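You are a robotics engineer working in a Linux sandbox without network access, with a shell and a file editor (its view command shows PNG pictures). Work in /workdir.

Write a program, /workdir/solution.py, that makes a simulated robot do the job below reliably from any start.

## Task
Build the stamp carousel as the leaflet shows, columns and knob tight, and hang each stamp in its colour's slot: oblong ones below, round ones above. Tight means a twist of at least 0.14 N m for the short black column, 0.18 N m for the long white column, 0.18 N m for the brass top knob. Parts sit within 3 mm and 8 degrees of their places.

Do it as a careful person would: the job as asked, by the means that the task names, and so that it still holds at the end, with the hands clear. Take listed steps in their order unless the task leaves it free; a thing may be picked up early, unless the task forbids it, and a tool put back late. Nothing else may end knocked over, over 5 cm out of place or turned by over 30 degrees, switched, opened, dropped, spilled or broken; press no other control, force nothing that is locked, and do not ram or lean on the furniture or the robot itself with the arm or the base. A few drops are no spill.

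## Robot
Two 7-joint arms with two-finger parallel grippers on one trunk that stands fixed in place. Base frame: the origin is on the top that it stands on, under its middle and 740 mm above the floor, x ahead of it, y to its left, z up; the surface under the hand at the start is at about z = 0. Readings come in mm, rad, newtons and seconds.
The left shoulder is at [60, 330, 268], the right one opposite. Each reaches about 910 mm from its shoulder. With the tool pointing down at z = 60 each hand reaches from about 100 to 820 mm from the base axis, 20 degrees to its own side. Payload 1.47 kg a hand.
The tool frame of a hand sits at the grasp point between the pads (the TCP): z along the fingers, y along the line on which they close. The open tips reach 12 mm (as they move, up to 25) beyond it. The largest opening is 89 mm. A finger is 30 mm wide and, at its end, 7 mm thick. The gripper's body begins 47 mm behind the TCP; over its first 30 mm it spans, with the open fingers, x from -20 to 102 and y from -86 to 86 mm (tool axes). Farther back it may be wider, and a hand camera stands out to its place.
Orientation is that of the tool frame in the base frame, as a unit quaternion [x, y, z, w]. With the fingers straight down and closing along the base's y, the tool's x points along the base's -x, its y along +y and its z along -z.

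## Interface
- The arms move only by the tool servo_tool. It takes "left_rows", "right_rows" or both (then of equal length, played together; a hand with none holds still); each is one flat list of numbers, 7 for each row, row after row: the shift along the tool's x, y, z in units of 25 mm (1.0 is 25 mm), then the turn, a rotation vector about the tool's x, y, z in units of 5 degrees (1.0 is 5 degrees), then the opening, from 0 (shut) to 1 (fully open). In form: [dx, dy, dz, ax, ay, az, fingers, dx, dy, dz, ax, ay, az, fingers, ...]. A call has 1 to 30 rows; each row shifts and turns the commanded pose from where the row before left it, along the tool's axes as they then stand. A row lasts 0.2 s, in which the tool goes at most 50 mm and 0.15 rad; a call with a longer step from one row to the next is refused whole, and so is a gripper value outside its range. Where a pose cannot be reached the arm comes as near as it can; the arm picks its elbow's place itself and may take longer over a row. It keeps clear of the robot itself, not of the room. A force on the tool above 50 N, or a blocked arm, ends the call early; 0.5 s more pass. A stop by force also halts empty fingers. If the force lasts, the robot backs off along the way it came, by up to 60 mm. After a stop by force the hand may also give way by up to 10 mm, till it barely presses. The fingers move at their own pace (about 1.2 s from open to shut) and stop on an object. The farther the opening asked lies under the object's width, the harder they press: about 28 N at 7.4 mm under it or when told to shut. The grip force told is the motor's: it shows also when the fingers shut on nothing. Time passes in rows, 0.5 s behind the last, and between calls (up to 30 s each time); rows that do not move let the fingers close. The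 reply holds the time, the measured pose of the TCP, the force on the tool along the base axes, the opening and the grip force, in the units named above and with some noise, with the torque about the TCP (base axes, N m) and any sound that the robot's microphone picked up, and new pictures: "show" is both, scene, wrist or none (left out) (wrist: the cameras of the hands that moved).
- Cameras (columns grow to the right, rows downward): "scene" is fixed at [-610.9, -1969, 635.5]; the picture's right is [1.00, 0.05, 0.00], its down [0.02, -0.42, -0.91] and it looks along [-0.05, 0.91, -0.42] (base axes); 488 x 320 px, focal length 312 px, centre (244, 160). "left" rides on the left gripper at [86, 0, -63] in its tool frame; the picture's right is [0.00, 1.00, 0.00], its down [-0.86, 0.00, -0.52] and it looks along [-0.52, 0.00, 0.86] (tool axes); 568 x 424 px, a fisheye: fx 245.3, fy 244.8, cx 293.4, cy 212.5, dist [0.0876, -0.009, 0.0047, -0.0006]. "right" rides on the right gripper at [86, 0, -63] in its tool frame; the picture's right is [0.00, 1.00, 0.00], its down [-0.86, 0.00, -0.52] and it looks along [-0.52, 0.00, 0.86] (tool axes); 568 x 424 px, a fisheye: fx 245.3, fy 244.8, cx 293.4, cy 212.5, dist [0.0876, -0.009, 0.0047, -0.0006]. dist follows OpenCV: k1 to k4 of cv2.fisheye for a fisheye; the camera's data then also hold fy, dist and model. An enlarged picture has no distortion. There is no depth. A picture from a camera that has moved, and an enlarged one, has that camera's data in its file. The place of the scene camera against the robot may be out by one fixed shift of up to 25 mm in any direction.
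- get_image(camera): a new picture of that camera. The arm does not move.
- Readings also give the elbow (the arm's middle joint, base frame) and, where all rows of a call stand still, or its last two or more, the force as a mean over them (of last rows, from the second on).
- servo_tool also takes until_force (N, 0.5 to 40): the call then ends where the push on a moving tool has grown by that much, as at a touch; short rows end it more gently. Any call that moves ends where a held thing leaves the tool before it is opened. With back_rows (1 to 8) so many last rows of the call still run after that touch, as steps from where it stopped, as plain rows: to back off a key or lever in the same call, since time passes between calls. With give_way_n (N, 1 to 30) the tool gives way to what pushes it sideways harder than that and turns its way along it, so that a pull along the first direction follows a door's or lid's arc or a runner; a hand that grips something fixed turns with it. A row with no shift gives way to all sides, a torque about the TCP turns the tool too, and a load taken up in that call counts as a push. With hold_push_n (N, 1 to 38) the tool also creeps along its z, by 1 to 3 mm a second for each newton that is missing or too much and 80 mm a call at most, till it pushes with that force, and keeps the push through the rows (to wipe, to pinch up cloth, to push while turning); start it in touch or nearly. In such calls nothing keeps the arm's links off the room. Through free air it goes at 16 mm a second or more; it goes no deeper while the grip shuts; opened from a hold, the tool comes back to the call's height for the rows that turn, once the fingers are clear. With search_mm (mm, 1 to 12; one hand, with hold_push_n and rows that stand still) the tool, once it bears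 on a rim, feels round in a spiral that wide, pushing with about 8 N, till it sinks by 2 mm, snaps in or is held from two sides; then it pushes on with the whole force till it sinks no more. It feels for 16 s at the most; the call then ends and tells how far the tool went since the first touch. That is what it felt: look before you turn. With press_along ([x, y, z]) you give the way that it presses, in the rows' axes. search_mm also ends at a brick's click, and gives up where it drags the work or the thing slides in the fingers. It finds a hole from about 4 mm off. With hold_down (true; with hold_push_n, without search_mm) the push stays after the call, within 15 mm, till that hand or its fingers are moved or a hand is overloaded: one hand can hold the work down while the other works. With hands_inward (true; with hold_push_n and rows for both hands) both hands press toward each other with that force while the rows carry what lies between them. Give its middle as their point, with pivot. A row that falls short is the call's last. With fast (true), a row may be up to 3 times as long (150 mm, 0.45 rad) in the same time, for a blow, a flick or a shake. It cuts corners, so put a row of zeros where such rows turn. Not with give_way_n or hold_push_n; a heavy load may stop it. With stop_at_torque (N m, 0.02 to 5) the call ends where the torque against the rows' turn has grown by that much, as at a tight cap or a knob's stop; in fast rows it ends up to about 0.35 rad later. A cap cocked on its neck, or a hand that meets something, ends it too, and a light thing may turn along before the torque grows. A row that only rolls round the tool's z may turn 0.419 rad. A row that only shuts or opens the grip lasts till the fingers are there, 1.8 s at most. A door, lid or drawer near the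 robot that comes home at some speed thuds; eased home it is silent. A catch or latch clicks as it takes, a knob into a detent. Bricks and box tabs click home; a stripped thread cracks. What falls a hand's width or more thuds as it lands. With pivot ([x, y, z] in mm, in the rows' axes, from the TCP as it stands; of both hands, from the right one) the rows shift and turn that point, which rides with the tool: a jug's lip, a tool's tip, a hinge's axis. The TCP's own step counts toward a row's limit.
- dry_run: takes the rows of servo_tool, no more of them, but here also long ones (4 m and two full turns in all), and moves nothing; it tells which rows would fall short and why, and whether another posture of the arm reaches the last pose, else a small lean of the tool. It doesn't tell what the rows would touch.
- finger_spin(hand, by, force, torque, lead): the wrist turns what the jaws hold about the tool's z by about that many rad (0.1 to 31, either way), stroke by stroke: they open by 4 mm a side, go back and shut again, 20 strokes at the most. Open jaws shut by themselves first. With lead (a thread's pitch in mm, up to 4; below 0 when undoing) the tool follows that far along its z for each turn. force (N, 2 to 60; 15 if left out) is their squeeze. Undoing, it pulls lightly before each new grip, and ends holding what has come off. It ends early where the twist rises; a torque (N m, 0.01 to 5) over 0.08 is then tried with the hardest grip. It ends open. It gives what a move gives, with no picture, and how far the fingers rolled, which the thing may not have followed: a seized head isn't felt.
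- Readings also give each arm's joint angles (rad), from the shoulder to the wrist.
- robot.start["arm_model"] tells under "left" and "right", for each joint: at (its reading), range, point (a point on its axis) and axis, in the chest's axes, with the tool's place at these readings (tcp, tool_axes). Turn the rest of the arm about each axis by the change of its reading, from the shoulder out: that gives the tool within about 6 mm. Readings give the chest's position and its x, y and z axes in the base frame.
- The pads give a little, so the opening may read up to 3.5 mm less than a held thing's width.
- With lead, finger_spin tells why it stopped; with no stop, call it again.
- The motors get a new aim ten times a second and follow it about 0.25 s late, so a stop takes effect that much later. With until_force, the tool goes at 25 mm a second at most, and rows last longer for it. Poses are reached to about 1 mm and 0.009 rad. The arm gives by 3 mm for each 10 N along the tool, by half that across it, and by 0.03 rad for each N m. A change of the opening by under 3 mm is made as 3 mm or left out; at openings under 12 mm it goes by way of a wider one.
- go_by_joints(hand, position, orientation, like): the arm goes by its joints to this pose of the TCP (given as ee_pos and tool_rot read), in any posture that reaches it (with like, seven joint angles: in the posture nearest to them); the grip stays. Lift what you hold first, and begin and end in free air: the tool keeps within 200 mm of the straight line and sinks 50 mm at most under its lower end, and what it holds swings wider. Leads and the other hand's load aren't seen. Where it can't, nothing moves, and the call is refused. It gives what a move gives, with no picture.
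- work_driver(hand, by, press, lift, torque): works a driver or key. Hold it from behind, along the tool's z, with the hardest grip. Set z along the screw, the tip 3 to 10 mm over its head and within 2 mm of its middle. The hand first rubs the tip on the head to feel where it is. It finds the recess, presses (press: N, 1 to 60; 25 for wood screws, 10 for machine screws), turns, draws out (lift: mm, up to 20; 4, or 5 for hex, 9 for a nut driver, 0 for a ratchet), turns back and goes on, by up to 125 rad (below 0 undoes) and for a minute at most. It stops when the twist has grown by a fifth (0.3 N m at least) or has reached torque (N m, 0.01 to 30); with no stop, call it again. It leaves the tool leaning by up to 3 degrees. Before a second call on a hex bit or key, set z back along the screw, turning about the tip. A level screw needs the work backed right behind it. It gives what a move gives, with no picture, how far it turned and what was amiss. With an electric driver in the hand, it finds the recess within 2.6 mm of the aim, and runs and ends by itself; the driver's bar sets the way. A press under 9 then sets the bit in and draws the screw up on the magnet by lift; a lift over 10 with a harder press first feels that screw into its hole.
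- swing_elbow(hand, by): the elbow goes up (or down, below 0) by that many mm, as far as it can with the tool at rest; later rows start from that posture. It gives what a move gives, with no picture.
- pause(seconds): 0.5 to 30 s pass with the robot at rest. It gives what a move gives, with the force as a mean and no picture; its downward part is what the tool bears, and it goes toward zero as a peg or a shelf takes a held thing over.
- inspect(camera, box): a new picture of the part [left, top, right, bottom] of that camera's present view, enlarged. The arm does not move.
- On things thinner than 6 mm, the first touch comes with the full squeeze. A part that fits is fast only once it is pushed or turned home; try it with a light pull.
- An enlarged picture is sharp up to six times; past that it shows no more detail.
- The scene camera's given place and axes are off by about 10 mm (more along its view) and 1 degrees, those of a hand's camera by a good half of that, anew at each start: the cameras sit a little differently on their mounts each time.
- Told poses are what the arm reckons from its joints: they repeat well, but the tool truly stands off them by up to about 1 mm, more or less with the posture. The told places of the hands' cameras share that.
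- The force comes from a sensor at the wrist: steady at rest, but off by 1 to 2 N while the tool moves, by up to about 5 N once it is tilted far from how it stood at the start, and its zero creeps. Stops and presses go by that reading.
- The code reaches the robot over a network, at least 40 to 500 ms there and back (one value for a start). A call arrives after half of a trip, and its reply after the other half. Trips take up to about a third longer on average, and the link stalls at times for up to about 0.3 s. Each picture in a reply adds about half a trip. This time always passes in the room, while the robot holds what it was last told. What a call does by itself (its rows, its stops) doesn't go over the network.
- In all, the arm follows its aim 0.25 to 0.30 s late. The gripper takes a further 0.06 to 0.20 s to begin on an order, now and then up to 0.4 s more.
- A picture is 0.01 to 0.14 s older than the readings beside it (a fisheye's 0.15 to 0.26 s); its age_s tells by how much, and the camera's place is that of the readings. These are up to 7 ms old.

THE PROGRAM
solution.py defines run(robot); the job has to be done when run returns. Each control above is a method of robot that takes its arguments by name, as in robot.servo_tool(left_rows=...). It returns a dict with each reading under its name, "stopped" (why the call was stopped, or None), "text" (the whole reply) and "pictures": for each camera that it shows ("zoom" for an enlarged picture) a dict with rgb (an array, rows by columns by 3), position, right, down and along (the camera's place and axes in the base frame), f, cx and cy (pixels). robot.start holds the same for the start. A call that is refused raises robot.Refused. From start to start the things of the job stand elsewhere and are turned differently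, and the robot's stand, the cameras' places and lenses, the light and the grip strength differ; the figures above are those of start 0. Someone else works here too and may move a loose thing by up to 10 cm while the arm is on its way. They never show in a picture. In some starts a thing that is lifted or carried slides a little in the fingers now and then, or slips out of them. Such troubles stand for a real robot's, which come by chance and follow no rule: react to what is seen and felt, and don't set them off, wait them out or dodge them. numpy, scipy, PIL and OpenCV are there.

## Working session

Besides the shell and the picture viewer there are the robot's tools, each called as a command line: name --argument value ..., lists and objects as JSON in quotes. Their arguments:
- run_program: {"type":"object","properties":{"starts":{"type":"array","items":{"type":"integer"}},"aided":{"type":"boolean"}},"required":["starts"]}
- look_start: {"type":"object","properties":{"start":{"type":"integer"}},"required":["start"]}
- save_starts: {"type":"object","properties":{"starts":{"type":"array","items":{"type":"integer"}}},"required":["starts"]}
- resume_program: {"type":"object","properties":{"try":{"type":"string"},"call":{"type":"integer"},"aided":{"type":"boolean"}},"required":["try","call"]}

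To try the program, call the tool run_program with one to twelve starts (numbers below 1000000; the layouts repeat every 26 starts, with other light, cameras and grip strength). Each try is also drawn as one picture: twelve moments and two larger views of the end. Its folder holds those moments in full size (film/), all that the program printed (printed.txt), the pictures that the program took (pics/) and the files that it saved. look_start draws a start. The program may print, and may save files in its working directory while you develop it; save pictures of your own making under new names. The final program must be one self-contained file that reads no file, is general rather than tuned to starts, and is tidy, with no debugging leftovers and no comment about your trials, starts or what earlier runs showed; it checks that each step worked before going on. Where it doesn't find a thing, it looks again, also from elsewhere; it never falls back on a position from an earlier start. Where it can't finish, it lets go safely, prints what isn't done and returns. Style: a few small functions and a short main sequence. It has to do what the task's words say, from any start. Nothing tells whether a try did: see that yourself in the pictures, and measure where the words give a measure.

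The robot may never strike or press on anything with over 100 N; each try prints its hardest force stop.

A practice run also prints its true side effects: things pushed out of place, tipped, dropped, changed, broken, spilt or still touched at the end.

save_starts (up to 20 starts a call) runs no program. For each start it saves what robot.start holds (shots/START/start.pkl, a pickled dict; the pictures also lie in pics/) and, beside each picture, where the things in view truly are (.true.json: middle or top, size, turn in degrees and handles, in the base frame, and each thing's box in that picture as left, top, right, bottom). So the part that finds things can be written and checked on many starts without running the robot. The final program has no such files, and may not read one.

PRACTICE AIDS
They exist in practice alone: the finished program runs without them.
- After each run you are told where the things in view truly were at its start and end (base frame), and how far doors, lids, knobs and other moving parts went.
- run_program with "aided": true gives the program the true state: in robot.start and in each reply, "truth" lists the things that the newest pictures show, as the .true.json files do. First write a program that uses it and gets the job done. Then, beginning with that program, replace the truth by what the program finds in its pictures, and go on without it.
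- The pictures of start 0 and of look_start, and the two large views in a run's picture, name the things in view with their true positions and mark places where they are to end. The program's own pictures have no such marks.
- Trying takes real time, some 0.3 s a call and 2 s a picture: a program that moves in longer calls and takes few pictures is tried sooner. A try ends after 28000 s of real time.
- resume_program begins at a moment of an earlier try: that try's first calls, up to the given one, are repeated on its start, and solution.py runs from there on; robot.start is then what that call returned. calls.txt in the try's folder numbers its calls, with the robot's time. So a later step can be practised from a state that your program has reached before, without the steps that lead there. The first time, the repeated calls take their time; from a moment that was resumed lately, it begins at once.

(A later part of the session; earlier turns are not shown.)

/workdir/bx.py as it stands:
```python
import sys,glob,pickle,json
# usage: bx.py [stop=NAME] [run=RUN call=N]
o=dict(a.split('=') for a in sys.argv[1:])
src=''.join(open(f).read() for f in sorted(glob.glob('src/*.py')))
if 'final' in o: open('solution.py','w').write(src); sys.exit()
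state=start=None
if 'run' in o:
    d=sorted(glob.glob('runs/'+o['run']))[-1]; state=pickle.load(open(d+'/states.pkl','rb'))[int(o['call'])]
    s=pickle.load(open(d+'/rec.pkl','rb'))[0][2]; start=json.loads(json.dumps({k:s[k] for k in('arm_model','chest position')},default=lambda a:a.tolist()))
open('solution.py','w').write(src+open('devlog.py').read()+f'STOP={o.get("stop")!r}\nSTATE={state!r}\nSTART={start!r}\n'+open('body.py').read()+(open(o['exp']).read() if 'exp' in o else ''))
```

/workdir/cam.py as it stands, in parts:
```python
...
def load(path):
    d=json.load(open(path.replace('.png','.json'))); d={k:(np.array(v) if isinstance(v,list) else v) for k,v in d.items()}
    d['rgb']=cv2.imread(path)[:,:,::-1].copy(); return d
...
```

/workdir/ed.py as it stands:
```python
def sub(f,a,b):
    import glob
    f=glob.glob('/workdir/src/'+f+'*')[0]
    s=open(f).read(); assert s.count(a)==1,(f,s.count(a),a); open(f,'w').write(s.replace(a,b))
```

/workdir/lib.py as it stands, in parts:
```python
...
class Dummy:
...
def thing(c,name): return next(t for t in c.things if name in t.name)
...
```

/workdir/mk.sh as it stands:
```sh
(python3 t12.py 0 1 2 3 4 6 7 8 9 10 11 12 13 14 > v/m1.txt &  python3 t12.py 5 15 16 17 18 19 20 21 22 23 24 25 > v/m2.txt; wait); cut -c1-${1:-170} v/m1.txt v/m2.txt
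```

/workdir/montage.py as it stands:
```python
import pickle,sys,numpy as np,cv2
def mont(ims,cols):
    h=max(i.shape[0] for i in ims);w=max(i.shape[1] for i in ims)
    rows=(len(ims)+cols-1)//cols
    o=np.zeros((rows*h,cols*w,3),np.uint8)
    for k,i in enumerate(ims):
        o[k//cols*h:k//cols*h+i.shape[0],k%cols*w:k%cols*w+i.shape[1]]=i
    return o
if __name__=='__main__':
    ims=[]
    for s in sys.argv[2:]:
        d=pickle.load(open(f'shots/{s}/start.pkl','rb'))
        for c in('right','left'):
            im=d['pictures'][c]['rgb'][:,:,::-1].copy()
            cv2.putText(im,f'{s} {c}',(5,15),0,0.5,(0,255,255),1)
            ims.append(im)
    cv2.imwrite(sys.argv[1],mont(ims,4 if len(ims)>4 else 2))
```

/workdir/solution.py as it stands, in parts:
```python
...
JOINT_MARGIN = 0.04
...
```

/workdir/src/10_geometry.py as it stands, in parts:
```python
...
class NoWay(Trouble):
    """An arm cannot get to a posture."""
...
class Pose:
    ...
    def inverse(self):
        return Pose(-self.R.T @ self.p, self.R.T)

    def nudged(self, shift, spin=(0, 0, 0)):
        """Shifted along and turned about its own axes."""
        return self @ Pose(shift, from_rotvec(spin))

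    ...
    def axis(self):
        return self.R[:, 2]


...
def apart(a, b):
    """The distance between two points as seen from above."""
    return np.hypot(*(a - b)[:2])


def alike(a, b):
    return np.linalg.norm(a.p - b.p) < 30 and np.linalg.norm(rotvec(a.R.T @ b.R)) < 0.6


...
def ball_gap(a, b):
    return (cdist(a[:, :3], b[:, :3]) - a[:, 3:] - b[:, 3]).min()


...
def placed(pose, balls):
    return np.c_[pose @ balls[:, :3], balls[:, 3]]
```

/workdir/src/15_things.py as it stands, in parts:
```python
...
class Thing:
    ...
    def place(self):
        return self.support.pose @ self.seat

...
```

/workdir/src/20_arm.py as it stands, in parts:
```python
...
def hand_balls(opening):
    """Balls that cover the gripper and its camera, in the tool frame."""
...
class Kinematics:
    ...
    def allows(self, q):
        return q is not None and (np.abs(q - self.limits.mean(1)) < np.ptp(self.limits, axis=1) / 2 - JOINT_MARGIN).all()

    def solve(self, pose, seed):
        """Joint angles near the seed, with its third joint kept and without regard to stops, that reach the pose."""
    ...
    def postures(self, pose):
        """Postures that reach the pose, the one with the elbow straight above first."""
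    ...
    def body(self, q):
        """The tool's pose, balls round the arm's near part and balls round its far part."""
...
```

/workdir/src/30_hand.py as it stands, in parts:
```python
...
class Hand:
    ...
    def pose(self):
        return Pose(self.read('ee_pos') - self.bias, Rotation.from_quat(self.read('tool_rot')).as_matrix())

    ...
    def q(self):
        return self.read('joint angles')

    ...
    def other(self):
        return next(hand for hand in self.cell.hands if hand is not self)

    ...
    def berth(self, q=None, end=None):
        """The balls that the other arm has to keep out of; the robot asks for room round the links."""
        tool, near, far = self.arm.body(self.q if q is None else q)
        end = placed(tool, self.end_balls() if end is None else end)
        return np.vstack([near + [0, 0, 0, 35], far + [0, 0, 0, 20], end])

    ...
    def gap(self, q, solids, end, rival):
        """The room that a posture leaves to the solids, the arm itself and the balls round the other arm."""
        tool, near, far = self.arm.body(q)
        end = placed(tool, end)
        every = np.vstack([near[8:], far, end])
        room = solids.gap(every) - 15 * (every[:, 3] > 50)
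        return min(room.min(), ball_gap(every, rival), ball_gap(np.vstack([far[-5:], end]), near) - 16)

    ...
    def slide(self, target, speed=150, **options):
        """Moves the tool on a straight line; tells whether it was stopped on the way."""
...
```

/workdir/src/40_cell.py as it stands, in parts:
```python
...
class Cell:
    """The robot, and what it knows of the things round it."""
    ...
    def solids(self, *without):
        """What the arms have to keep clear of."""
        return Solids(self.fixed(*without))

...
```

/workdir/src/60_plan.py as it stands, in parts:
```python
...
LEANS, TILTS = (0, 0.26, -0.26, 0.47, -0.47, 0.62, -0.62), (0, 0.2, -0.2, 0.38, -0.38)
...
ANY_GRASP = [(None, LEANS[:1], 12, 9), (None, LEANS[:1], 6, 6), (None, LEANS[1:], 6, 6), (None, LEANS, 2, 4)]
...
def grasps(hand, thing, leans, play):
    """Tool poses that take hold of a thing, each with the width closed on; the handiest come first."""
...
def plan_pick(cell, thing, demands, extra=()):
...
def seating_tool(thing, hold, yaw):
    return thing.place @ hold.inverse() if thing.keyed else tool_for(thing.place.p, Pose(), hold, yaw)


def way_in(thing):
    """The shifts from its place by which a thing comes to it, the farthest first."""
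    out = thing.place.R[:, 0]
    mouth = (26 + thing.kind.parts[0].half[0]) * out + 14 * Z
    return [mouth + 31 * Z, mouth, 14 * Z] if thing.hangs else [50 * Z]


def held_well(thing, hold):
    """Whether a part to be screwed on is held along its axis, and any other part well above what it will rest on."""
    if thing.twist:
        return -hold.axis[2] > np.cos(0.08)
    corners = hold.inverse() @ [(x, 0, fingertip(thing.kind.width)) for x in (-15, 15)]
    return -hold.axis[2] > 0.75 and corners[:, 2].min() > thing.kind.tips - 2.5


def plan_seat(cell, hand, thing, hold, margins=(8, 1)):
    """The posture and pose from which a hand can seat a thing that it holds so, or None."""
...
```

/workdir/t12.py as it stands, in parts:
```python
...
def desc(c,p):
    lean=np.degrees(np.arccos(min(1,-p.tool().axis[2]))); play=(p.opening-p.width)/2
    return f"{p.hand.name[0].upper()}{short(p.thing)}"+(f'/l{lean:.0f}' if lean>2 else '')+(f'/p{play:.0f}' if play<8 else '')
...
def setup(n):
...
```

```bash
cd /workdir; python3 - <<'E'
from ed import sub
sub('30','''        if q is None or q[3] > self.arm.limits[3, 1] - JOINT_MARGIN[3] / 2:
            raise NoWay(f'the {self.name} arm is at the end of its reach')''','''        if q is not None and q[3] > max(self.q[3] + 0.01, self.arm.limits[3, 1] - 0.75 * JOINT_MARGIN[3]):
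            raise NoWay(f'the {self.name} arm cannot fold any further')''')
sub('20','0.04, 0.14, 0.04','0.04, 0.12, 0.04')
E
(V=1 timeout 550 python3 t12.py 5 > v/m2.txt &  V=1 python3 t12.py 3 > v/m1.txt; wait); grep -v "^[LR>]" v/m1.txt | cut -c1-200 | tail; cut -c1-220 v/m2.txt | tr '\n' ';' | cut -c1-3000
```

```text
DOWN
  right
  {'q': [0.68, 0.04, 0.0, 2.77, -1.78, -0.09, 2.19], 'p': [241.0, -62.0, 28.0], 'solid': 7, 'which': (12, 38), 'self1': 183, 'self2': 140, 'rival': 281}
  {'q': [0.87, -0.41, 0.0, 2.85, 0.3, 0.61, 0.33], 'p': [244.0, -77.0, 108.0], 'solid': 26, 'which': (54, 19), 'self1': 200, 'self2': 141, 'rival': 253}
DOWN
3 OK  89 470 22s Rshbl/l19/p4 DOWN !the right arm cannot fold any furthe Rshbl/l11 !there is no free way for the right a !the right arm cannot fold any furthe Rshbl/l11 Ryero DOWN Lladi/l15/p6 Llowh/l
Lshbl;>;Lpuob/l15/p6;DOWN;Lrero;DOWN;Lladi/l15/p6;Llowh/l19/p6;DOWN;Rlowh;>;Rreob/l36/p6;Rorob;Lyeob/p6;ROUTE FAIL;  right;  {'q': [1.22, 0.07, 0.0, 2.15, -0.0, 0.92, 1.97], 'p': [221.0, 110.0, 166.0], 'solid': 31, 'which': (23, 36), 'self1': 352, 'self2': 308, 'rival': 92};  {'q': [0.2, -0.75, 0.0, 2.3, 0.0, 1.59, 0.0], 'p': [311.0, -279.0, 356.0], 'solid': 51, 'which': (3, 11), 'self1': 195, 'self2': 287, 'rival': 336};Lyeob/p6;Rgrob/l15/p6;Lteob/l15/p6;Rblob/l15/p6;DOWN;Rblob;DOWN;Rblob;DOWN;Rblob;DOWN;Rblob;DOWN;Rblob;DOWN;Rblob;DOWN;Rblob;DOWN;Rblob;DOWN;Rblob;DOWN;Rblob;DOWN;Rblob;DOWN;Rblob;DOWN;Rblob;DOWN;Rblob;DOWN;5 FAIL blue oblong stamp  102 541 240s Lpuob/l15/p6 DOWN Lrero DOWN Lladi/l15/p6 Llowh/l19/p6 DOWN Rreob/l36/p6 Lyeob/p6 !there is no free way for the right a Rgrob/l15/p6 Lteob/l15/p6 Rblob/l15/p6 DOWN;
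```

```bash
cd /workdir; cat > t32.py <<'E'
from t12 import *
import sys
for n in map(int,sys.argv[1:]):
  m,c=setup(n)
  for t in c.things[1:]: t.pose=None
  for t in c.things[1:]:
    if t.hangs:
      out=[]
      for h in c.hands:
        t.pose=Pose([300,-100,0]); best=[]
        for tool,w in grasps(h,t,LEANS,6):
            hold=tool.inverse()@t.pose
            if not held_well(t,hold): continue
            tl=t.place@hold.inverse(); way=[tl+s for s in way_in(t)]+[tl]; solids=c.solids(t,t.support); end=hand_balls(31); rival=h.other.berth(h.other.rest)
            if min(solids.gap(placed(p,end)).min() for p in way)<1: continue
            for q in h.arm.postures(way[0]):
                g,j=99,0
                for p in way:
                    q=h.arm.solve(p,q)
                    if not h.arm.allows(q): break
                    g=min(g,h.gap(q,solids,end,rival)); j=max(j,q[3])
                else:
                    if g>1: best.append((round(g),round(j,2),round(np.degrees(np.arccos(-hold.axis[2])))))
            if len(best)>12: break
        out.append((len(best),sorted(best,key=lambda b:b[1])[:3],max(best,default=0)))
      if sum(o[0] for o in out)<12: print(n,t.name,*out,sep=' | ')
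    t.pose=t.place; t.seated=True
E
sed -i 's/0.04, 0.12, 0.04/0.04, 0.04, 0.04/' src/20_arm.py; python3 t32.py 5 11 21;  sed -i 's/\[0.04, 0.04, 0.04, 0.04, 0.04/[0.04, 0.04, 0.04, 0.12, 0.04/' src/20_arm.py; grep JOINT_MARGIN src/20_arm.py | head -1
```

```text
5 | blue oblong stamp | (5, [(1, np.float64(2.95), 36), (1, np.float64(2.97), 36), (1, np.float64(2.98), 36)], (3, np.float64(3.1), 15)) | (0, [], 0)
JOINT_MARGIN = np.array([0.04, 0.04, 0.04, 0.12, 0.04, 0.04, 0.04])  # near its stop the elbow swings out by itself
```

```bash
cd /workdir; python3 - <<'E'
from ed import sub
sub('30','''        room = solids.gap(every) - 15 * (every[:, 3] > 50)
        return min(room.min(), ball_gap''','''        return min(solids.gap(every).min(), ball_gap''')
E
sed -i 's/0.04, 0.12, 0.04/0.04, 0.04, 0.04/' src/20_arm.py; sed -i 's/round(j,2)/round(float(j),2)/; s/<12: print/<16: print/' t32.py;  python3 t32.py 5;  sed -i 's/\[0.04, 0.04, 0.04, 0.04, 0.04/[0.04, 0.04, 0.04, 0.12, 0.04/' src/20_arm.py; python3 t32.py 5 11 21; cat > t33.py <<'E'
from t12 import *
m,c=setup(5)
for t in c.things[1:]: t.pose=None
for t in c.things[1:]:
    if 'blue' in t.name: break
    t.pose=t.place; t.seated=True
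print(t.place.p)
for h in c.hands:
    t.pose=Pose([300,-100,0]); o=[]
    for tool,w in grasps(h,t,LEANS,6):
        hold=tool.inverse()@t.pose; tl=t.place@hold.inverse(); way=[tl+s for s in way_in(t)]+[tl]; solids=c.solids(t,t.support); end=hand_balls(31)
        for q in h.arm.postures(way[0]):
            g=[]
            for p in way:
                q=h.arm.solve(p,q)
                if not h.arm.allows(q): break
                tool,near,far=h.arm.body(q); e=placed(tool,end)
                g.append((solids.gap(e).min(),solids.gap(np.vstack([near[8:],far])).min(),ball_gap(e,near)-16,ball_gap(far[-5:],near)-16,-q[3]*100+400))
            else: o.append((np.min(g,0).round().tolist(),round(np.degrees(np.arccos(-hold.axis[2]))),round(np.degrees(tl.yaw)),round(q[2],1),held_well(t,hold)))
    for x in sorted(o,key=lambda x:-min(x[0]))[:8]: print(h.name,x)
E
python3 t33.py
```

```text
5 | blue oblong stamp | (5, [(1, 2.95, 36), (1, 2.97, 36), (1, 2.98, 36)], (3, 3.1, 15)) | (0, [], 0)
5 | yellow round stamp | (14, [(2, 2.76, 15), (2, 2.76, 15), (6, 2.76, 15)], (12, 2.93, 0)) | (0, [], 0)
5 | blue round stamp | (13, [(4, 2.87, 15), (6, 2.9, 15), (3, 2.93, 0)], (8, 2.93, 0)) | (0, [], 0)
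5 | blue oblong stamp | (3, [(1, 2.95, 36), (1, 2.97, 36), (1, 2.98, 36)], (1, 2.98, 36)) | (0, [], 0)
5 | yellow round stamp | (14, [(2, 2.76, 15), (2, 2.76, 15), (6, 2.76, 15)], (12, 2.93, 0)) | (0, [], 0)
5 | blue round stamp | (13, [(4, 2.87, 15), (6, 2.9, 15), (3, 2.93, 0)], (8, 2.93, 0)) | (0, [], 0)
[113.2 210.1  46. ]
left ([16.0, 32.0, 1.0, 61.0, 103.0], 36, -133, np.float64(0.0), np.True_)
left ([16.0, 32.0, 1.0, 48.0, 102.0], 36, -133, np.float64(0.5), np.True_)
left ([16.0, 32.0, 1.0, 45.0, 105.0], 36, -133, np.float64(-0.5), np.True_)
left ([-1.0, 32.0, 2.0, 76.0, 107.0], 36, -118, np.float64(0.0), np.True_)
left ([-1.0, 32.0, 2.0, 62.0, 107.0], 36, -118, np.float64(0.5), np.True_)
left ([-1.0, 32.0, 2.0, 57.0, 109.0], 36, -118, np.float64(-0.5), np.True_)
left ([-1.0, 32.0, 2.0, 44.0, 109.0], 36, -118, np.float64(1.0), np.True_)
left ([-1.0, 32.0, -1.0, 38.0, 114.0], 36, -118, np.float64(-1.0), np.True_)
right ([29.0, 33.0, 369.0, 263.0, 202.0], 27, 17, np.float64(1.0), np.True_)
right ([29.0, 33.0, 369.0, 263.0, 202.0], 27, -163, np.float64(1.0), np.True_)
right ([28.0, 46.0, 391.0, 269.0, 202.0], 15, 17, np.float64(0.5), np.True_)
right ([28.0, 46.0, 391.0, 269.0, 202.0], 15, -163, np.float64(0.5), np.True_)
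right ([27.0, 63.0, 375.0, 268.0, 206.0], 15, 17, np.float64(1.0), np.True_)
right ([27.0, 63.0, 375.0, 268.0, 205.0], 15, -163, np.float64(1.0), np.True_)
right ([24.0, 50.0, 391.0, 274.0, 210.0], 15, -178, np.float64(0.5), np.True_)
right ([24.0, 74.0, 382.0, 273.0, 213.0], 15, -178, np.float64(1.0), np.True_)
```

```bash
cd /workdir; sed -i 's/,-q\[3\]\*100+400))/,-q[3]*100+400,ball_gap(e,h.other.berth(h.other.rest)),ball_gap(np.vstack([near[8:],far]),h.other.berth(h.other.rest))))/' t33.py; python3 t33.py | grep right; grep -h REFUSED runs/0*/log.txt | sed 's/position.*\]} //' | cut -c1-260 | sort | uniq | head -12; grep -h "keep\|itself\|other arm" runs/0*/log.txt | grep -v REFUSED | cut -c1-250 | head -5
```

```text
right ([-10.0, 15.0, 325.0, 219.0, 164.0, -11.0, 2.0], 27, -88, np.float64(0.0), np.True_)
right ([-10.0, 10.0, 311.0, 209.0, 166.0, -11.0, 2.0], 27, -88, np.float64(-0.5), np.True_)
right ([-10.0, 43.0, 297.0, 195.0, 167.0, -11.0, 2.0], 27, -88, np.float64(1.0), np.True_)
right ([-11.0, 13.0, 325.0, 219.0, 164.0, -15.0, -13.0], 27, -103, np.float64(0.0), np.True_)
right ([-11.0, 22.0, 311.0, 209.0, 166.0, -15.0, -13.0], 27, -103, np.float64(0.5), np.True_)
right ([-11.0, 38.0, 296.0, 198.0, 171.0, -15.0, -13.0], 27, -103, np.float64(1.0), np.True_)
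right ([-15.0, 29.0, 318.0, 202.0, 164.0, -14.0, 10.0], 36, -103, np.float64(0.0), np.True_)
right ([-15.0, 41.0, 306.0, 199.0, 167.0, -14.0, 10.0], 36, -103, np.float64(0.5), np.True_)
REFUSED go_by_joints ['left'] {'[-0.61, -1.3, 1.0, 2.97, 0.97, 1.4, 0.14] it found no way there; nothing moved
REFUSED go_by_joints ['left'] {'[0.07, -0.67, 0.0, 3.09, 0.79, 0.56, -1.54] it found no way there; nothing moved
REFUSED go_by_joints ['left'] {'[0.31, -0.5, 0.0, 2.75, 1.61, 1.21, -2.23] it found no way there; nothing moved
REFUSED go_by_joints ['left'] {'[0.34, -0.97, 1.0, 3.1, 0.98, 0.99, -2.98] it found no way there; nothing moved
REFUSED go_by_joints ['left'] {'[0.97, 0.3, 0.5, 2.06, -0.19, 0.82, -1.38] it found no way there; nothing moved
REFUSED go_by_joints ['left'] {'[1.06, 0.25, 0.38, 2.06, -0.14, 0.86, -1.39] it found no way there; nothing moved
REFUSED go_by_joints ['left'] {'[1.24, 0.18, 0.18, 2.02, -0.04, 0.97, -1.45] it found no way there; nothing moved
REFUSED go_by_joints ['left'] {'[1.24, 0.18, 0.18, 2.02, -0.05, 0.96, -1.45] it found no way there; nothing moved
REFUSED go_by_joints ['left'] {'[1.34, 0.19, 0.08, 2.03, -0.01, 0.95, -1.48] it found no way there; nothing moved
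REFUSED go_by_joints ['left'] {'[1.34, 0.2, 0.08, 2.03, -0.01, 0.94, -1.48] it found no way there; nothing moved
REFUSED go_by_joints ['left'] {'[1.45, 0.26, 0.0, 2.07, 0.0, 0.81, -1.52] it found no way there; nothing moved
REFUSED go_by_joints ['left'] {'[1.53, 0.23, -0.11, 2.04, 0.06, 0.9, -1.54] it found no way there; nothing moved
395 832.9 servo_tool L {n: 2,d: [0.0,-0.0,-40.0],o: 40} p[180.6,-140.5,182.7] F[-0.5,-0.6,-0.2] T[0.11,-0.08,0.02] w39.6 left hand out of reach, approached as far as the arm can: row 2 (row 2: the arm would meet the other arm; short by 11.0 mm and 0.
401 840.3 servo_tool L {n: 2,d: [0.0,-0.0,-40.0],o: 40} p[147.4,-159.3,174.7] F[-0.7,-0.6,0.1] T[0.11,-0.1,0.02] w39.6 left hand out of reach, approached as far as the arm can: row 1 (row 1: the arm would meet the other arm; short by 17.0 mm and 0.0 
403 842.9 servo_tool L {n: 2,d: [-0.0,-0.0,-40.0],o: 40} p[147.4,-159.3,174.5] F[-0.6,-0.8,0.0] T[0.13,-0.09,0.02] w39.6 left hand out of reach, approached as far as the arm can: row 1 (row 1: the arm would meet the other arm; short by 20.0 mm and 0.
405 845.5 servo_tool L {n: 2,d: [-0.0,-0.0,-40.0],o: 40} p[147.4,-159.3,174.5] F[-0.7,-0.8,0.2] T[0.14,-0.11,0.02] w39.6 left hand out of reach, approached as far as the arm can: row 1 (row 1: the arm would meet the other arm; short by 20.0 mm and 0.
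407 848.1 servo_tool L {n: 2,d: [-0.0,-0.0,-40.0],o: 40} p[147.4,-159.3,174.5] F[-0.6,-0.7,-0.1] T[0.12,-0.1,0.02] w39.6 left hand out of reach, approached as far as the arm can: row 1 (row 1: the arm would meet the other arm; short by 20.0 mm and 0.
```

```bash
cd /workdir; sed -i 's/key=lambda x:-min(x\[0\]))\[:8\]/key=lambda x:-min(min(x[0][:5])-8,0)*9-min(x[0][5:]))[:6]/' t33.py; python3 t33.py | grep right; cat > t34.py <<'E'
from lib import *
for d in sorted(glob.glob('runs/0[123]*')):
    if not os.path.exists(d+'/rec.pkl'): continue
    rec=pickle.load(open(d+'/rec.pkl','rb'))
    if not isinstance(rec[0],tuple) or 'arm_model' not in rec[0][2]: continue
    c=Cell(Dummy(rec[0][2])); n=0; lo=[]
    def gaps(h,q):
        tool,near,far=h.arm.body(q); e=placed(tool,hand_balls(round(h.width))); t2,n2,f2=h.other.arm.body(h.other.q)
        return [round(ball_gap(a,b)) for a in(e,far) for b in(n2,f2)]
    for name,args,rep in rec[1:]:
        if isinstance(rep,str):
            if name=='go_by_joints':
                h=c.hands[args['hand']=='right']; g=gaps(h,np.array(args['like']))
                if min(g)<70: print(d[5:8],n,'refused',g)
            continue
        n+=1
        if 'left_ee_pos' not in rep: continue
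        c.reply=rep
        for h in c.hands:
            if h.name+'_rows' in args or args.get('hand')==h.name:
                g=gaps(h,h.q)
                if 'other arm' in rep['text']: print(d[5:8],n,'met',g)
                else: lo.append((g,n,name[:2]))
    if lo: print(d[5:8],'least',[min((x[0][k],x[2]) for x in lo) for k in range(4)])
E
python3 t34.py
```

```text
right ([16.0, 6.0, 325.0, 208.0, 176.0, -18.0, -37.0], 36, -133, np.float64(1.0), np.True_)
right ([9.0, 44.0, 389.0, 266.0, 194.0, -62.0, -25.0], 15, 137, np.float64(0.0), np.True_)
right ([9.0, 44.0, 382.0, 269.0, 193.0, -62.0, -25.0], 15, 137, np.float64(0.5), np.True_)
right ([9.0, 34.0, 386.0, 264.0, 195.0, -62.0, -26.0], 15, 137, np.float64(-0.5), np.True_)
right ([9.0, 44.0, 366.0, 266.0, 194.0, -62.0, -25.0], 15, 137, np.float64(1.0), np.True_)
right ([9.0, 9.0, 355.0, 235.0, 177.0, -28.0, -63.0], 27, -133, np.float64(0.0), np.True_)
019 least [(148, 'go'), (251, 'go'), (191, 'go'), (173, 'go')]
019 least [(163, 'go'), (249, 'go'), (210, 'go'), (182, 'go')]
019 least [(359, 'se'), (314, 'se'), (362, 'se'), (302, 'se')]
020 least [(611, 'se'), (213, 'se'), (373, 'se'), (186, 'se')]
020 least [(629, 'se'), (344, 'se'), (433, 'se'), (314, 'se')]
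020 least [(501, 'se'), (239, 'se'), (526, 'se'), (276, 'se')]
020 least [(452, 'se'), (195, 'se'), (492, 'se'), (214, 'se')]
020 least [(663, 'se'), (337, 'se'), (427, 'se'), (302, 'se')]
020 least [(322, 'se'), (263, 'se'), (320, 'se'), (260, 'se')]
021 least [(281, 'go'), (246, 'go'), (227, 'go'), (189, 'go')]
022 least [(90, 'se'), (95, 'se'), (25, 'se'), (122, 'se')]
023 391 refused [30, 235, 25, 136]
023 392 refused [30, 235, 25, 136]
023 393 refused [30, 235, 25, 136]
023 394 refused [30, 235, 25, 136]
023 395 met [36, 216, 100, 145]
023 396 refused [30, 235, 25, 145]
023 397 refused [30, 235, 25, 145]
023 397 refused [36, 234, 39, 143]
023 398 refused [36, 234, 39, 143]
023 400 refused [30, 235, 25, 128]
023 400 refused [31, 224, 36, 125]
023 400 refused [30, 214, 47, 122]
023 400 refused [28, 209, 54, 120]
023 401 met [26, 201, 62, 117]
023 402 refused [30, 235, 25, 128]
023 402 refused [30, 223, 36, 123]
023 402 refused [29, 212, 47, 120]
023 402 refused [28, 206, 54, 119]
023 403 met [26, 201, 62, 117]
023 404 refused [30, 235, 25, 128]
023 404 refused [30, 223, 36, 123]
023 404 refused [29, 212, 47, 120]
023 404 refused [28, 206, 54, 119]
023 405 met [26, 201, 62, 117]
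023 406 refused [30, 235, 25, 128]
023 406 refused [30, 223, 36, 123]
023 406 refused [29, 212, 47, 120]
023 406 refused [28, 206, 54, 119]
023 407 met [26, 201, 62, 117]
023 408 refused [30, 235, 25, 128]
023 408 refused [30, 223, 36, 123]
023 408 refused [29, 212, 47, 120]
023 408 refused [28, 206, 54, 119]
023 409 met [26, 201, 62, 117]
023 410 refused [30, 235, 25, 128]
023 410 refused [30, 223, 36, 123]
023 410 refused [29, 212, 47, 120]
023 410 refused [28, 206, 54, 119]
023 411 met [26, 201, 62, 117]
023 412 refused [30, 235, 25, 128]
023 412 refused [30, 223, 36, 123]
023 412 refused [29, 212, 47, 120]
023 412 refused [28, 206, 54, 119]
023 413 met [26, 201, 62, 117]
023 414 refused [30, 235, 25, 128]
023 414 refused [30, 223, 36, 123]
023 414 refused [29, 212, 47, 120]
023 414 refused [28, 206, 54, 119]
023 415 met [26, 201, 62, 117]
023 416 refused [30, 235, 25, 128]
023 416 refused [30, 223, 36, 123]
023 416 refused [29, 212, 47, 120]
023 416 refused [28, 206, 54, 119]
023 417 met [26, 201, 62, 117]
023 418 refused [30, 235, 25, 128]
023 418 refused [30, 223, 36, 123]
023 418 refused [29, 212, 47, 120]
023 418 refused [28, 206, 54, 119]
023 419 met [26, 201, 62, 117]
023 420 refused [30, 235, 25, 128]
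023 420 refused [30, 223, 36, 123]
023 420 refused [29, 212, 47, 120]
023 420 refused [28, 206, 54, 119]
023 421 met [26, 201, 62, 117]
023 422 refused [30, 235, 25, 128]
023 422 refused [30, 223, 36, 123]
023 422 refused [29, 212, 47, 120]
023 422 refused [28, 206, 54, 119]
023 423 met [26, 201, 62, 117]
023 424 refused [30, 235, 25, 128]
023 424 refused [30, 223, 36, 123]
023 424 refused [29, 212, 47, 120]
023 424 refused [28, 206, 54, 119]
023 425 met [26, 201, 62, 117]
023 426 refused [30, 235, 25, 128]
023 426 refused [30, 223, 36, 123]
023 426 refused [29, 212, 47, 120]
023 426 refused [28, 206, 54, 119]
023 427 met [26, 201, 62, 117]
023 428 refused [30, 235, 25, 128]
023 428 refused [30, 223, 36, 123]
023 428 refused [29, 212, 47, 120]
023 428 refused [28, 206, 54, 119]
023 429 met [26, 201, 62, 117]
023 430 refused [30, 235, 25, 128]
023 430 refused [30, 223, 36, 123]
023 430 refused [29, 212, 47, 120]
023 430 refused [28, 206, 54, 119]
023 431 met [26, 201, 62, 117]
023 432 refused [30, 235, 25, 128]
023 432 refused [30, 223, 36, 123]
023 432 refused [29, 212, 47, 120]
023 432 refused [28, 206, 54, 119]
023 433 met [26, 201, 62, 117]
023 434 refused [30, 235, 25, 128]
023 434 refused [30, 223, 36, 123]
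023 434 refused [29, 212, 47, 120]
023 434 refused [28, 206, 54, 119]
023 435 met [26, 201, 62, 117]
023 436 refused [30, 235, 25, 128]
023 436 refused [30, 223, 36, 123]
023 436 refused [29, 212, 47, 120]
023 436 refused [28, 206, 54, 119]
023 437 met [26, 201, 62, 117]
023 438 refused [30, 235, 25, 128]
023 438 refused [30, 223, 36, 123]
023 438 refused [29, 212, 47, 120]
023 438 refused [28, 206, 54, 119]
023 439 met [26, 201, 62, 117]
023 440 refused [30, 235, 25, 128]
023 440 refused [30, 223, 36, 123]
023 440 refused [29, 212, 47, 120]
023 440 refused [28, 206, 54, 119]
023 441 met [26, 201, 62, 117]
023 442 refused [30, 235, 25, 128]
023 442 refused [30, 223, 36, 123]
023 442 refused [29, 212, 47, 120]
023 442 refused [28, 206, 54, 119]
023 443 met [26, 201, 62, 117]
023 least [(26, 'se'), (105, 'se'), (20, 'se'), (114, 'se')]
024 least [(328, 'se'), (344, 'go'), (329, 'se'), (312, 'go')]
025 131 met [37, 249, 46, 138]
025 134 met [31, 247, 43, 135]
025 137 met [37, 202, 104, 112]
025 least [(68, 'se'), (222, 'se'), (92, 'se'), (136, 'se')]
026 least [(71, 'go'), (104, 'se'), (133, 'go'), (176, 'go')]
027 least [(109, 'se'), (93, 'se'), (97, 'se'), (154, 'se')]
028 least [(249, 'go'), (327, 'go'), (305, 'go'), (264, 'go')]
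029 least [(92, 'go'), (102, 'se'), (47, 'se'), (122, 'se')]
030 least [(146, 'se'), (234, 'se'), (241, 'se'), (227, 'go')]
031 least [(219, 'fi'), (333, 'fi'), (301, 'fi'), (291, 'fi')]
032 least [(109, 'se'), (97, 'se'), (169, 'go'), (165, 'se')]
```

```bash
cd /workdir; python3 - <<'E'
from ed import sub
sub('30','''        self.slide(self.aim.nudged([0, 0, -distance]))
''','''        """Draws the hand back along its fingers, or else straight up."""
        for target in (self.aim.nudged([0, 0, -distance]), self.aim + distance * Z):
            with suppress(NoWay):
                return self.slide(target)
''')
sub('30','near) - 16)','near) - 13)')
E
sh mk.sh 130
```

```text
0 OK  101 478 25s Lgrob DOWN Lladi/l15/p6 Lbrkn/l36/p6 DOWN Rgrro/l15/p6 Ryero/l27/p6
1 OK  97 502 35s Lshbl/p6 Lorob DOWN Rrero DOWN Rpuob/l27/p6 DOWN Lbrkn/l27/p6 DOWN Rgrro/l15/p6 Lblro/l15/p6 Rblro/l15/p6
2 OK  93 484 19s Lblob DOWN Lblro DOWN Llowh/l11 Rwhro/l27/p6 Ryero/l27/p6 Rblro/l27/p6
3 OK  85 447 19s Lshbl/l36/p4 Ryero DOWN Lladi/l15/p6 Llowh/l11/p6
4 OK  104 530 29s Lshbl/l36/p6 DOWN Lyeob DOWN Lblro DOWN Lblob DOWN Rreob DOWN Lladi/p6 Rgrob/l27/p6
6 OK  85 426 11s Rblro/l27/p6
7 OK  89 455 17s Lladi/l15/p6 Rlowh/l11 Rblob/l15/p6 Lbrkn/l15/p6 DOWN Rwhro/l15/p6 Rblro/l27/p6
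8 OK  91 446 13s Lladi/l15/p6 Rblob/l15/p6 Rrero/l27/p6 Rblro/l27/p6
9 OK  89 454 17s Lshbl/l11 Lgrro DOWN Lladi/l15/p6 Rlowh/l11/p6 Ryero/l27/p6 Lblro/p6
10 FAIL short black column  5 34 94s Lgrob DOWN !no hand gets at the short black colu
11 OK  99 518 33s Lorob DOWN Rblob DOWN Lyeob DOWN Lladi/l15/p6 Llowh/l19/p6 Lblob/l27/p6 Rbrkn/p6 Rwhro/l27/p6 !there is no free 
12 OK  84 438 13s Rblob DOWN Lladi/l15/p6 Lpuob/p6 Rwhro/l15/p6
13 OK  90 443 17s Rreob/l15/p6 Rteob/l15/p6 Rgrro/l15/p6
14 OK  85 464 15s Lgrob DOWN Ryeob DOWN Lladi/l15/p6 Rreob/l27/p6
5 OK  126 567 77s Lpuob/l15/p6 DOWN Lrero DOWN Lladi/l15/p6 Llowh/l19/p6 DOWN Rreob/l36/p6 Lyeob/p6 Rgrob/l15/p6 Lteob/l15/p6 Rblo
15 OK  79 432 16s Ryero DOWN Lladi/l15/p6 Llowh/l19/p6 Rpuob/l27/p6 Rwhro/l27/p6 Rblro/l27/p6
16 OK  81 434 17s Rblro DOWN Lladi/l15/p6 Llowh/l11 Rorob/l27/p6 Rgrob/l15/p6 Rwhro/l15/p6
17 OK  95 479 52s Rshbl/l11 Lteob DOWN Lwhro DOWN Rblob/l27/p6 !there is no free way for the right a Rblob/l36/p6 Lbrkn/l27/p6 DOW
18 OK  100 483 24s Lshbl/l19/p6 Lorob DOWN Lpuob DOWN Llowh/l27/p6 DOWN Llowh/l11 Lrero/p6 Ryero/l15/p6
19 OK  95 490 21s Rshbl/l11/p6 Lblob DOWN Rblob DOWN Ryeob/l15/p6 Lbrkn/l27/p6 DOWN Rgrro/l27/p6
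20 OK  85 454 20s Rshbl/l11 Rblro DOWN Llowh/l11 Ryeob/l27/p6 DOWN Rgrob/l15/p6
21 OK  98 507 24s Lblob DOWN Lladi/l15/p6 Llowh/l11/p6 DOWN Rlowh/l11 Rorob/l15/p6 Rgrob/l27/p6 DOWN Lblob/l27/p6 Rpuob/l15/p6
22 OK  87 433 10s Lladi/l15/p6 Ryeob/l15/p6 Rpuob/l15/p6
23 OK  94 467 18s Lladi/l15/p6 Llowh/l19/p6 DOWN Rgrob/l36/p6 Rwhro/l27/p6
24 OK  97 462 13s Rshbl/l11 Rrero DOWN Rladi/p6 Llowh/l11 Rblob/l15/p6 Rwhro/l15/p6
25 OK  95 469 20s Lshbl/l19/p6 Rgrob DOWN Rblro DOWN Rreob/l27/p6 Lorob/l27/p6 Lbrkn/p6
```

```bash
cd /workdir; cat > t35.py <<'E'
from t12 import *
m,c=setup(10); t=c.things[1]; print(t.pose.p,t.pose.axis,c.base.pose.p,[(o.name,o.pose.p) for o in c.things[2:] if apart(o.pose.p,t.pose.p)<170])
for mg in(0.12,0.04):
    JOINT_MARGIN[3]=mg
    p=plan_pick(c,t,ANY_GRASP); print(mg,p and desc(c,p),p and p.posture.round(2).tolist())
E
python3 t35.py
```

```text
[155.2 252.9  12.6] [0.6 0.8 0. ] [318. 108.   0.] [('green oblong stamp', array([189., 109.,   0.]))]
0.12 None None
0.04 Lshbl/l22/p4 [0.59, -0.6, 0.0, 2.93, -0.01, 1.19, 1.55]
```

```bash
cd /workdir; python3 - <<'E'
from ed import sub
sub('20','''JOINT_MARGIN = np.array([0.04, 0.04, 0.04, 0.12, 0.04, 0.04, 0.04])  # near its stop the elbow swings out by itself
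''','''JOINT_MARGIN = 0.04
''')
sub('20','''    def solve(self, pose, seed):''','''    def slack(self, q):
        """How far the elbow is from being folded shut; close to that it swings out by itself in straight moves."""
        return self.limits[3, 1] - q[3]

    def solve(self, pose, seed):''')
sub('30','''        if q is not None and q[3] > max(self.q[3] + 0.01, self.arm.limits[3, 1] - 0.75 * JOINT_MARGIN[3]):''',
'''        if q is not None and self.arm.slack(q) < min(0.03, self.arm.slack(self.q)):''')
sub('30','''                if not self.arm.allows(q) or np.abs(q - before).max() > 2 or self.gap(q, solids, end, rival) < margin:
''','''                if (not self.arm.allows(q) or self.arm.slack(q) < min(0.12, 0.02 * margin)
                        or np.abs(q - before).max() > 2 or self.gap(q, solids, end, rival) < margin):
''')
sub('70','''    if plan_seat(cell, hand, thing, hand.hold):
        tool = seating_tool(thing, hand.hold, above.yaw)
        hand.slide(tool + way_in(thing)[0])
        (hang if thing.hangs else screw_on if thing.twist else slip_on)(cell, hand, tool)
''','''    posture, above = plan_seat(cell, hand, thing, hand.hold) or (None, None)
    if above and alike(above, hand.pose) and np.abs(posture - hand.q)[:4].max() < 0.4:
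        hand.slide(above)
        (hang if thing.hangs else screw_on if thing.twist else slip_on)(cell, hand, above - way_in(thing)[0])
''')
E
python3 t12.py 10 5 | cut -c1-200; python3 bx.py
```

```text
10 OK  93 464 21s Lshbl/l22/p4 Lteob DOWN Lgrob DOWN Lorob DOWN
5 OK  130 572 67s Lpuob/l15/p6 DOWN Lrero DOWN Lladi/l15/p6 Llowh/l19/p6 DOWN Rreob/l36/p6 Lyeob/p6 Rgrob/l15/p6 Lteob/l15/p6 Rblob/l15/p6 DOWN Lblob/l27/p6
```

run_program --starts '[34,31,35]' --aided true

```text
start 34: the program ran to its end; ended at 1605 s after 668 calls; force stops 0; side effects: none; picture: runs/033_start34/film.png
truly, at the start (base frame, mm): large slotted disc middle [254.0, 368.0, 8.0], turned 107.0 degrees; red oblong stamp middle [363.0, -236.0, 33.0], turned 83.0 degrees; orange oblong stamp middle [439.0, 139.0, 33.0], turned -152.0 degrees; yellow oblong stamp middle [435.0, -518.0, 33.0], turned -162.0 degrees; green oblong stamp middle [251.0, -513.0, 33.0], turned 132.0 degrees; teal oblong stamp middle [196.0, -88.0, 33.0], turned -82.0 degrees; blue oblong stamp middle [180.0, -466.0, 33.0], turned -102.0 degrees; purple oblong stamp middle [408.0, -105.0, 33.0], turned 139.0 degrees; black oblong stamp middle [465.0, -307.0, 33.0], turned 5.0 degrees; small slotted disc middle [549.0, 430.0, 8.0], turned 42.0 degrees; red round stamp middle [197.0, -291.0, 33.0], turned 102.0 degrees; white round stamp middle [300.0, -230.0, 33.0], turned 7.0 degrees; green round stamp middle [279.0, -312.0, 33.0], turned 153.0 degrees; yellow round stamp middle [451.0, -182.0, 33.0], turned -120.0 degrees; blue round stamp middle [74.0, -185.0, 33.0], turned -150.0 degrees; black round stamp middle [460.0, 37.0, 33.0], turned 11.0 degrees
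truly, at the end (base frame, mm): large slotted disc middle [318.0, 12.0, 94.0], turned -88.0 degrees; red oblong stamp middle [320.0, -63.0, 79.0], turned 1.0 degrees; orange oblong stamp middle [371.0, -39.0, 79.0], turned 51.0 degrees; yellow oblong stamp middle [392.0, 15.0, 79.0], turned 92.0 degrees; green oblong stamp middle [368.0, 67.0, 79.0], turned 137.0 degrees; teal oblong stamp middle [316.0, 86.0, 79.0], turned -177.0 degrees; blue oblong stamp middle [263.0, 62.0, 79.0], turned -132.0 degrees; purple oblong stamp middle [244.0, 9.0, 79.0], turned -87.0 degrees; black oblong stamp middle [268.0, -42.0, 79.0], turned -43.0 degrees; small slotted disc middle [318.0, 12.0, 184.0], turned -92.0 degrees; red round stamp middle [315.0, -37.0, 169.0], turned 142.0 degrees; white round stamp middle [359.0, -14.0, 169.0], turned -48.0 degrees; green round stamp middle [362.0, 34.0, 169.0], turned -90.0 degrees; yellow round stamp middle [320.0, 61.0, 169.0], turned -49.0 degrees; blue round stamp middle [276.0, 38.0, 169.0], turned 42.0 degrees; black round stamp middle [274.0, -10.0, 169.0], turned -120.0 degrees
truly, parts that move: first tall cupboard door turns from 0 (shut) to 90 (open) degrees: 0 at the start, 0 to 0 on the way, 0 at the end
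[332] Trying again: the blue oblong stamp does not sit right.
[589] Trying again: the blue round stamp does not sit right.
[668] The carousel is built and all stamps hang in their slots.

start 31: the program ran to its end; ended at 884 s after 311 calls; force stops 0; side effects: none; picture: runs/033_start31/film.png
truly, at the start (base frame, mm): large slotted disc middle [1.0, 523.0, 8.0], turned 69.0 degrees; red oblong stamp middle [150.0, -271.0, 33.0], turned -6.0 degrees; orange oblong stamp middle [222.0, -110.0, 33.0], turned 150.0 degrees; yellow oblong stamp middle [230.0, -226.0, 33.0], turned -119.0 degrees; teal oblong stamp middle [305.0, 91.0, 33.0], turned -69.0 degrees; black oblong stamp middle [277.0, -56.0, 33.0], turned -176.0 degrees; small slotted disc middle [330.0, 519.0, 8.0], turned -44.0 degrees; white round stamp middle [358.0, -163.0, 33.0], turned -59.0 degrees; green round stamp middle [286.0, -331.0, 33.0], turned 168.0 degrees; yellow round stamp middle [217.0, -8.0, 33.0], turned -126.0 degrees; blue round stamp middle [168.0, -45.0, 33.0], turned -95.0 degrees; short black column middle [234.0, 288.0, 13.0], turned -26.0 degrees; long white column middle [317.0, 188.0, 13.0], turned 159.0 degrees; brass top knob middle [186.0, 378.0, 15.0], turned 90.0 degrees; carousel leaflet middle [482.0, 142.0, 133.0], turned -90.0 degrees; carousel foot middle [168.0, 162.0, 17.0], turned -90.0 degrees
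truly, at the end (base frame, mm): large slotted disc middle [168.0, 162.0, 94.0], turned -89.0 degrees; red oblong stamp middle [150.0, -271.0, 33.0], turned -6.0 degrees; orange oblong stamp middle [222.0, -110.0, 33.0], turned 150.0 degrees; yellow oblong stamp middle [230.0, -226.0, 33.0], turned -119.0 degrees; green oblong stamp middle [125.0, -178.0, 33.0], turned -130.0 degrees; teal oblong stamp middle [305.0, 91.0, 33.0], turned -69.0 degrees; blue oblong stamp middle [-32.0, -118.0, 33.0], turned -39.0 degrees; purple oblong stamp middle [318.0, 10.0, 33.0], turned 99.0 degrees; black oblong stamp middle [277.0, -56.0, 33.0], turned -176.0 degrees; small slotted disc middle [330.0, 519.0, 8.0], turned -44.0 degrees; red round stamp middle [292.0, -138.0, 33.0], turned 9.0 degrees; white round stamp middle [358.0, -163.0, 33.0], turned -59.0 degrees; green round stamp middle [286.0, -331.0, 33.0], turned 168.0 degrees; yellow round stamp middle [217.0, -8.0, 33.0], turned -126.0 degrees; blue round stamp middle [168.0, -45.0, 33.0], turned -95.0 degrees; black round stamp middle [105.0, -96.0, 33.0], turned 45.0 degrees
truly, parts that move: first tall cupboard door turns from 0 (shut) to 90 (open) degrees: 0 at the start, 0 to 0 on the way, 0 at the end
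[246] Trying again: the fingers touched something on their way to the red oblong stamp.
[253] Trying again: the fingers touched something on their way to the red oblong stamp.
[260] Trying again: the fingers touched something on their way to the red oblong stamp.
[267] Trying again: the fingers touched something on their way to the red oblong stamp.
[274] Trying again: the fingers touched something on their way to the red oblong stamp.
[281] Trying again: the fingers touched something on their way to the red oblong stamp.
[288] Trying again: the fingers touched something on their way to the red oblong stamp.
[295] Trying again: the fingers touched something on their way to the red oblong stamp.
[302] Trying again: the fingers touched something on their way to the red oblong stamp.
[309] Trying again: the fingers touched something on their way to the red oblong stamp.
[311] Not done: red oblong stamp, orange oblong stamp, yellow oblong stamp, green oblong stamp, teal oblong stamp, blue oblong stamp, purple oblong stamp, black oblong stamp, small disc, brass knob, red round stamp, white round stamp, green round stamp, yellow round stamp, blue round stamp, black round stamp

start 35: the program ran to its end; ended at 1528 s after 716 calls; force stops 0; side effects: none; picture: runs/033_start35/film.png
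truly, at the start (base frame, mm): large slotted disc middle [245.0, 420.0, 8.0], turned 171.0 degrees; red oblong stamp middle [428.0, -188.0, 33.0], turned 158.0 degrees; orange oblong stamp middle [261.0, -17.0, 33.0], turned 31.0 degrees; yellow oblong stamp middle [477.0, -19.0, 33.0], turned -142.0 degrees; green oblong stamp middle [347.0, -148.0, 33.0], turned -97.0 degrees; teal oblong stamp middle [421.0, 254.0, 33.0], turned 168.0 degrees; blue oblong stamp middle [448.0, 195.0, 33.0], turned 87.0 degrees; purple oblong stamp middle [257.0, -148.0, 33.0], turned 85.0 degrees; black oblong stamp middle [180.0, -43.0, 33.0], turned 24.0 degrees; small slotted disc middle [514.0, 449.0, 8.0], turned -140.0 degrees; red round stamp middle [271.0, -221.0, 33.0], turned -20.0 degrees; white round stamp middle [487.0, -222.0, 33.0], turned -121.0 degrees; green round stamp middle [319.0, 2.0, 33.0], turned 18.0 degrees; yellow round stamp middle [201.0, -337.0, 33.0], turned 146.0 degrees; blue round stamp middle [326.0, -78.0, 33.0], turned -116.0 degrees; black round stamp middle [64.0, -129.0, 33.0], turned 92.0 degrees
truly, at the end (base frame, mm): large slotted disc middle [317.0, 111.0, 94.0], turned -88.0 degrees; red oblong stamp middle [319.0, 37.0, 79.0], turned 2.0 degrees; orange oblong stamp middle [371.0, 60.0, 79.0], turned 44.0 degrees; yellow oblong stamp middle [391.0, 113.0, 79.0], turned 92.0 degrees; green oblong stamp middle [367.0, 166.0, 79.0], turned 136.0 degrees; teal oblong stamp middle [314.0, 185.0, 79.0], turned -177.0 degrees; blue oblong stamp middle [263.0, 161.0, 79.0], turned -132.0 degrees; purple oblong stamp middle [243.0, 110.0, 79.0], turned -88.0 degrees; black oblong stamp middle [266.0, 58.0, 79.0], turned -43.0 degrees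; small slotted disc middle [317.0, 111.0, 184.0], turned -96.0 degrees; red round stamp middle [313.0, 62.0, 169.0], turned -153.0 degrees; white round stamp middle [357.0, 83.0, 169.0], turned -144.0 degrees; green round stamp middle [362.0, 132.0, 169.0], turned 47.0 degrees; yellow round stamp middle [323.0, 160.0, 169.0], turned 28.0 degrees; blue round stamp middle [278.0, 141.0, 169.0], turned -5.0 degrees; black round stamp middle [272.0, 90.0, 169.0], turned 37.0 degrees
[317] Trying again: the teal oblong stamp does not go into its place.
[595] Trying again: the yellow round stamp does not sit right.
[641] Trying again: the blue round stamp does not go into its place.
[716] The carousel is built and all stamps hang in their slots.
```

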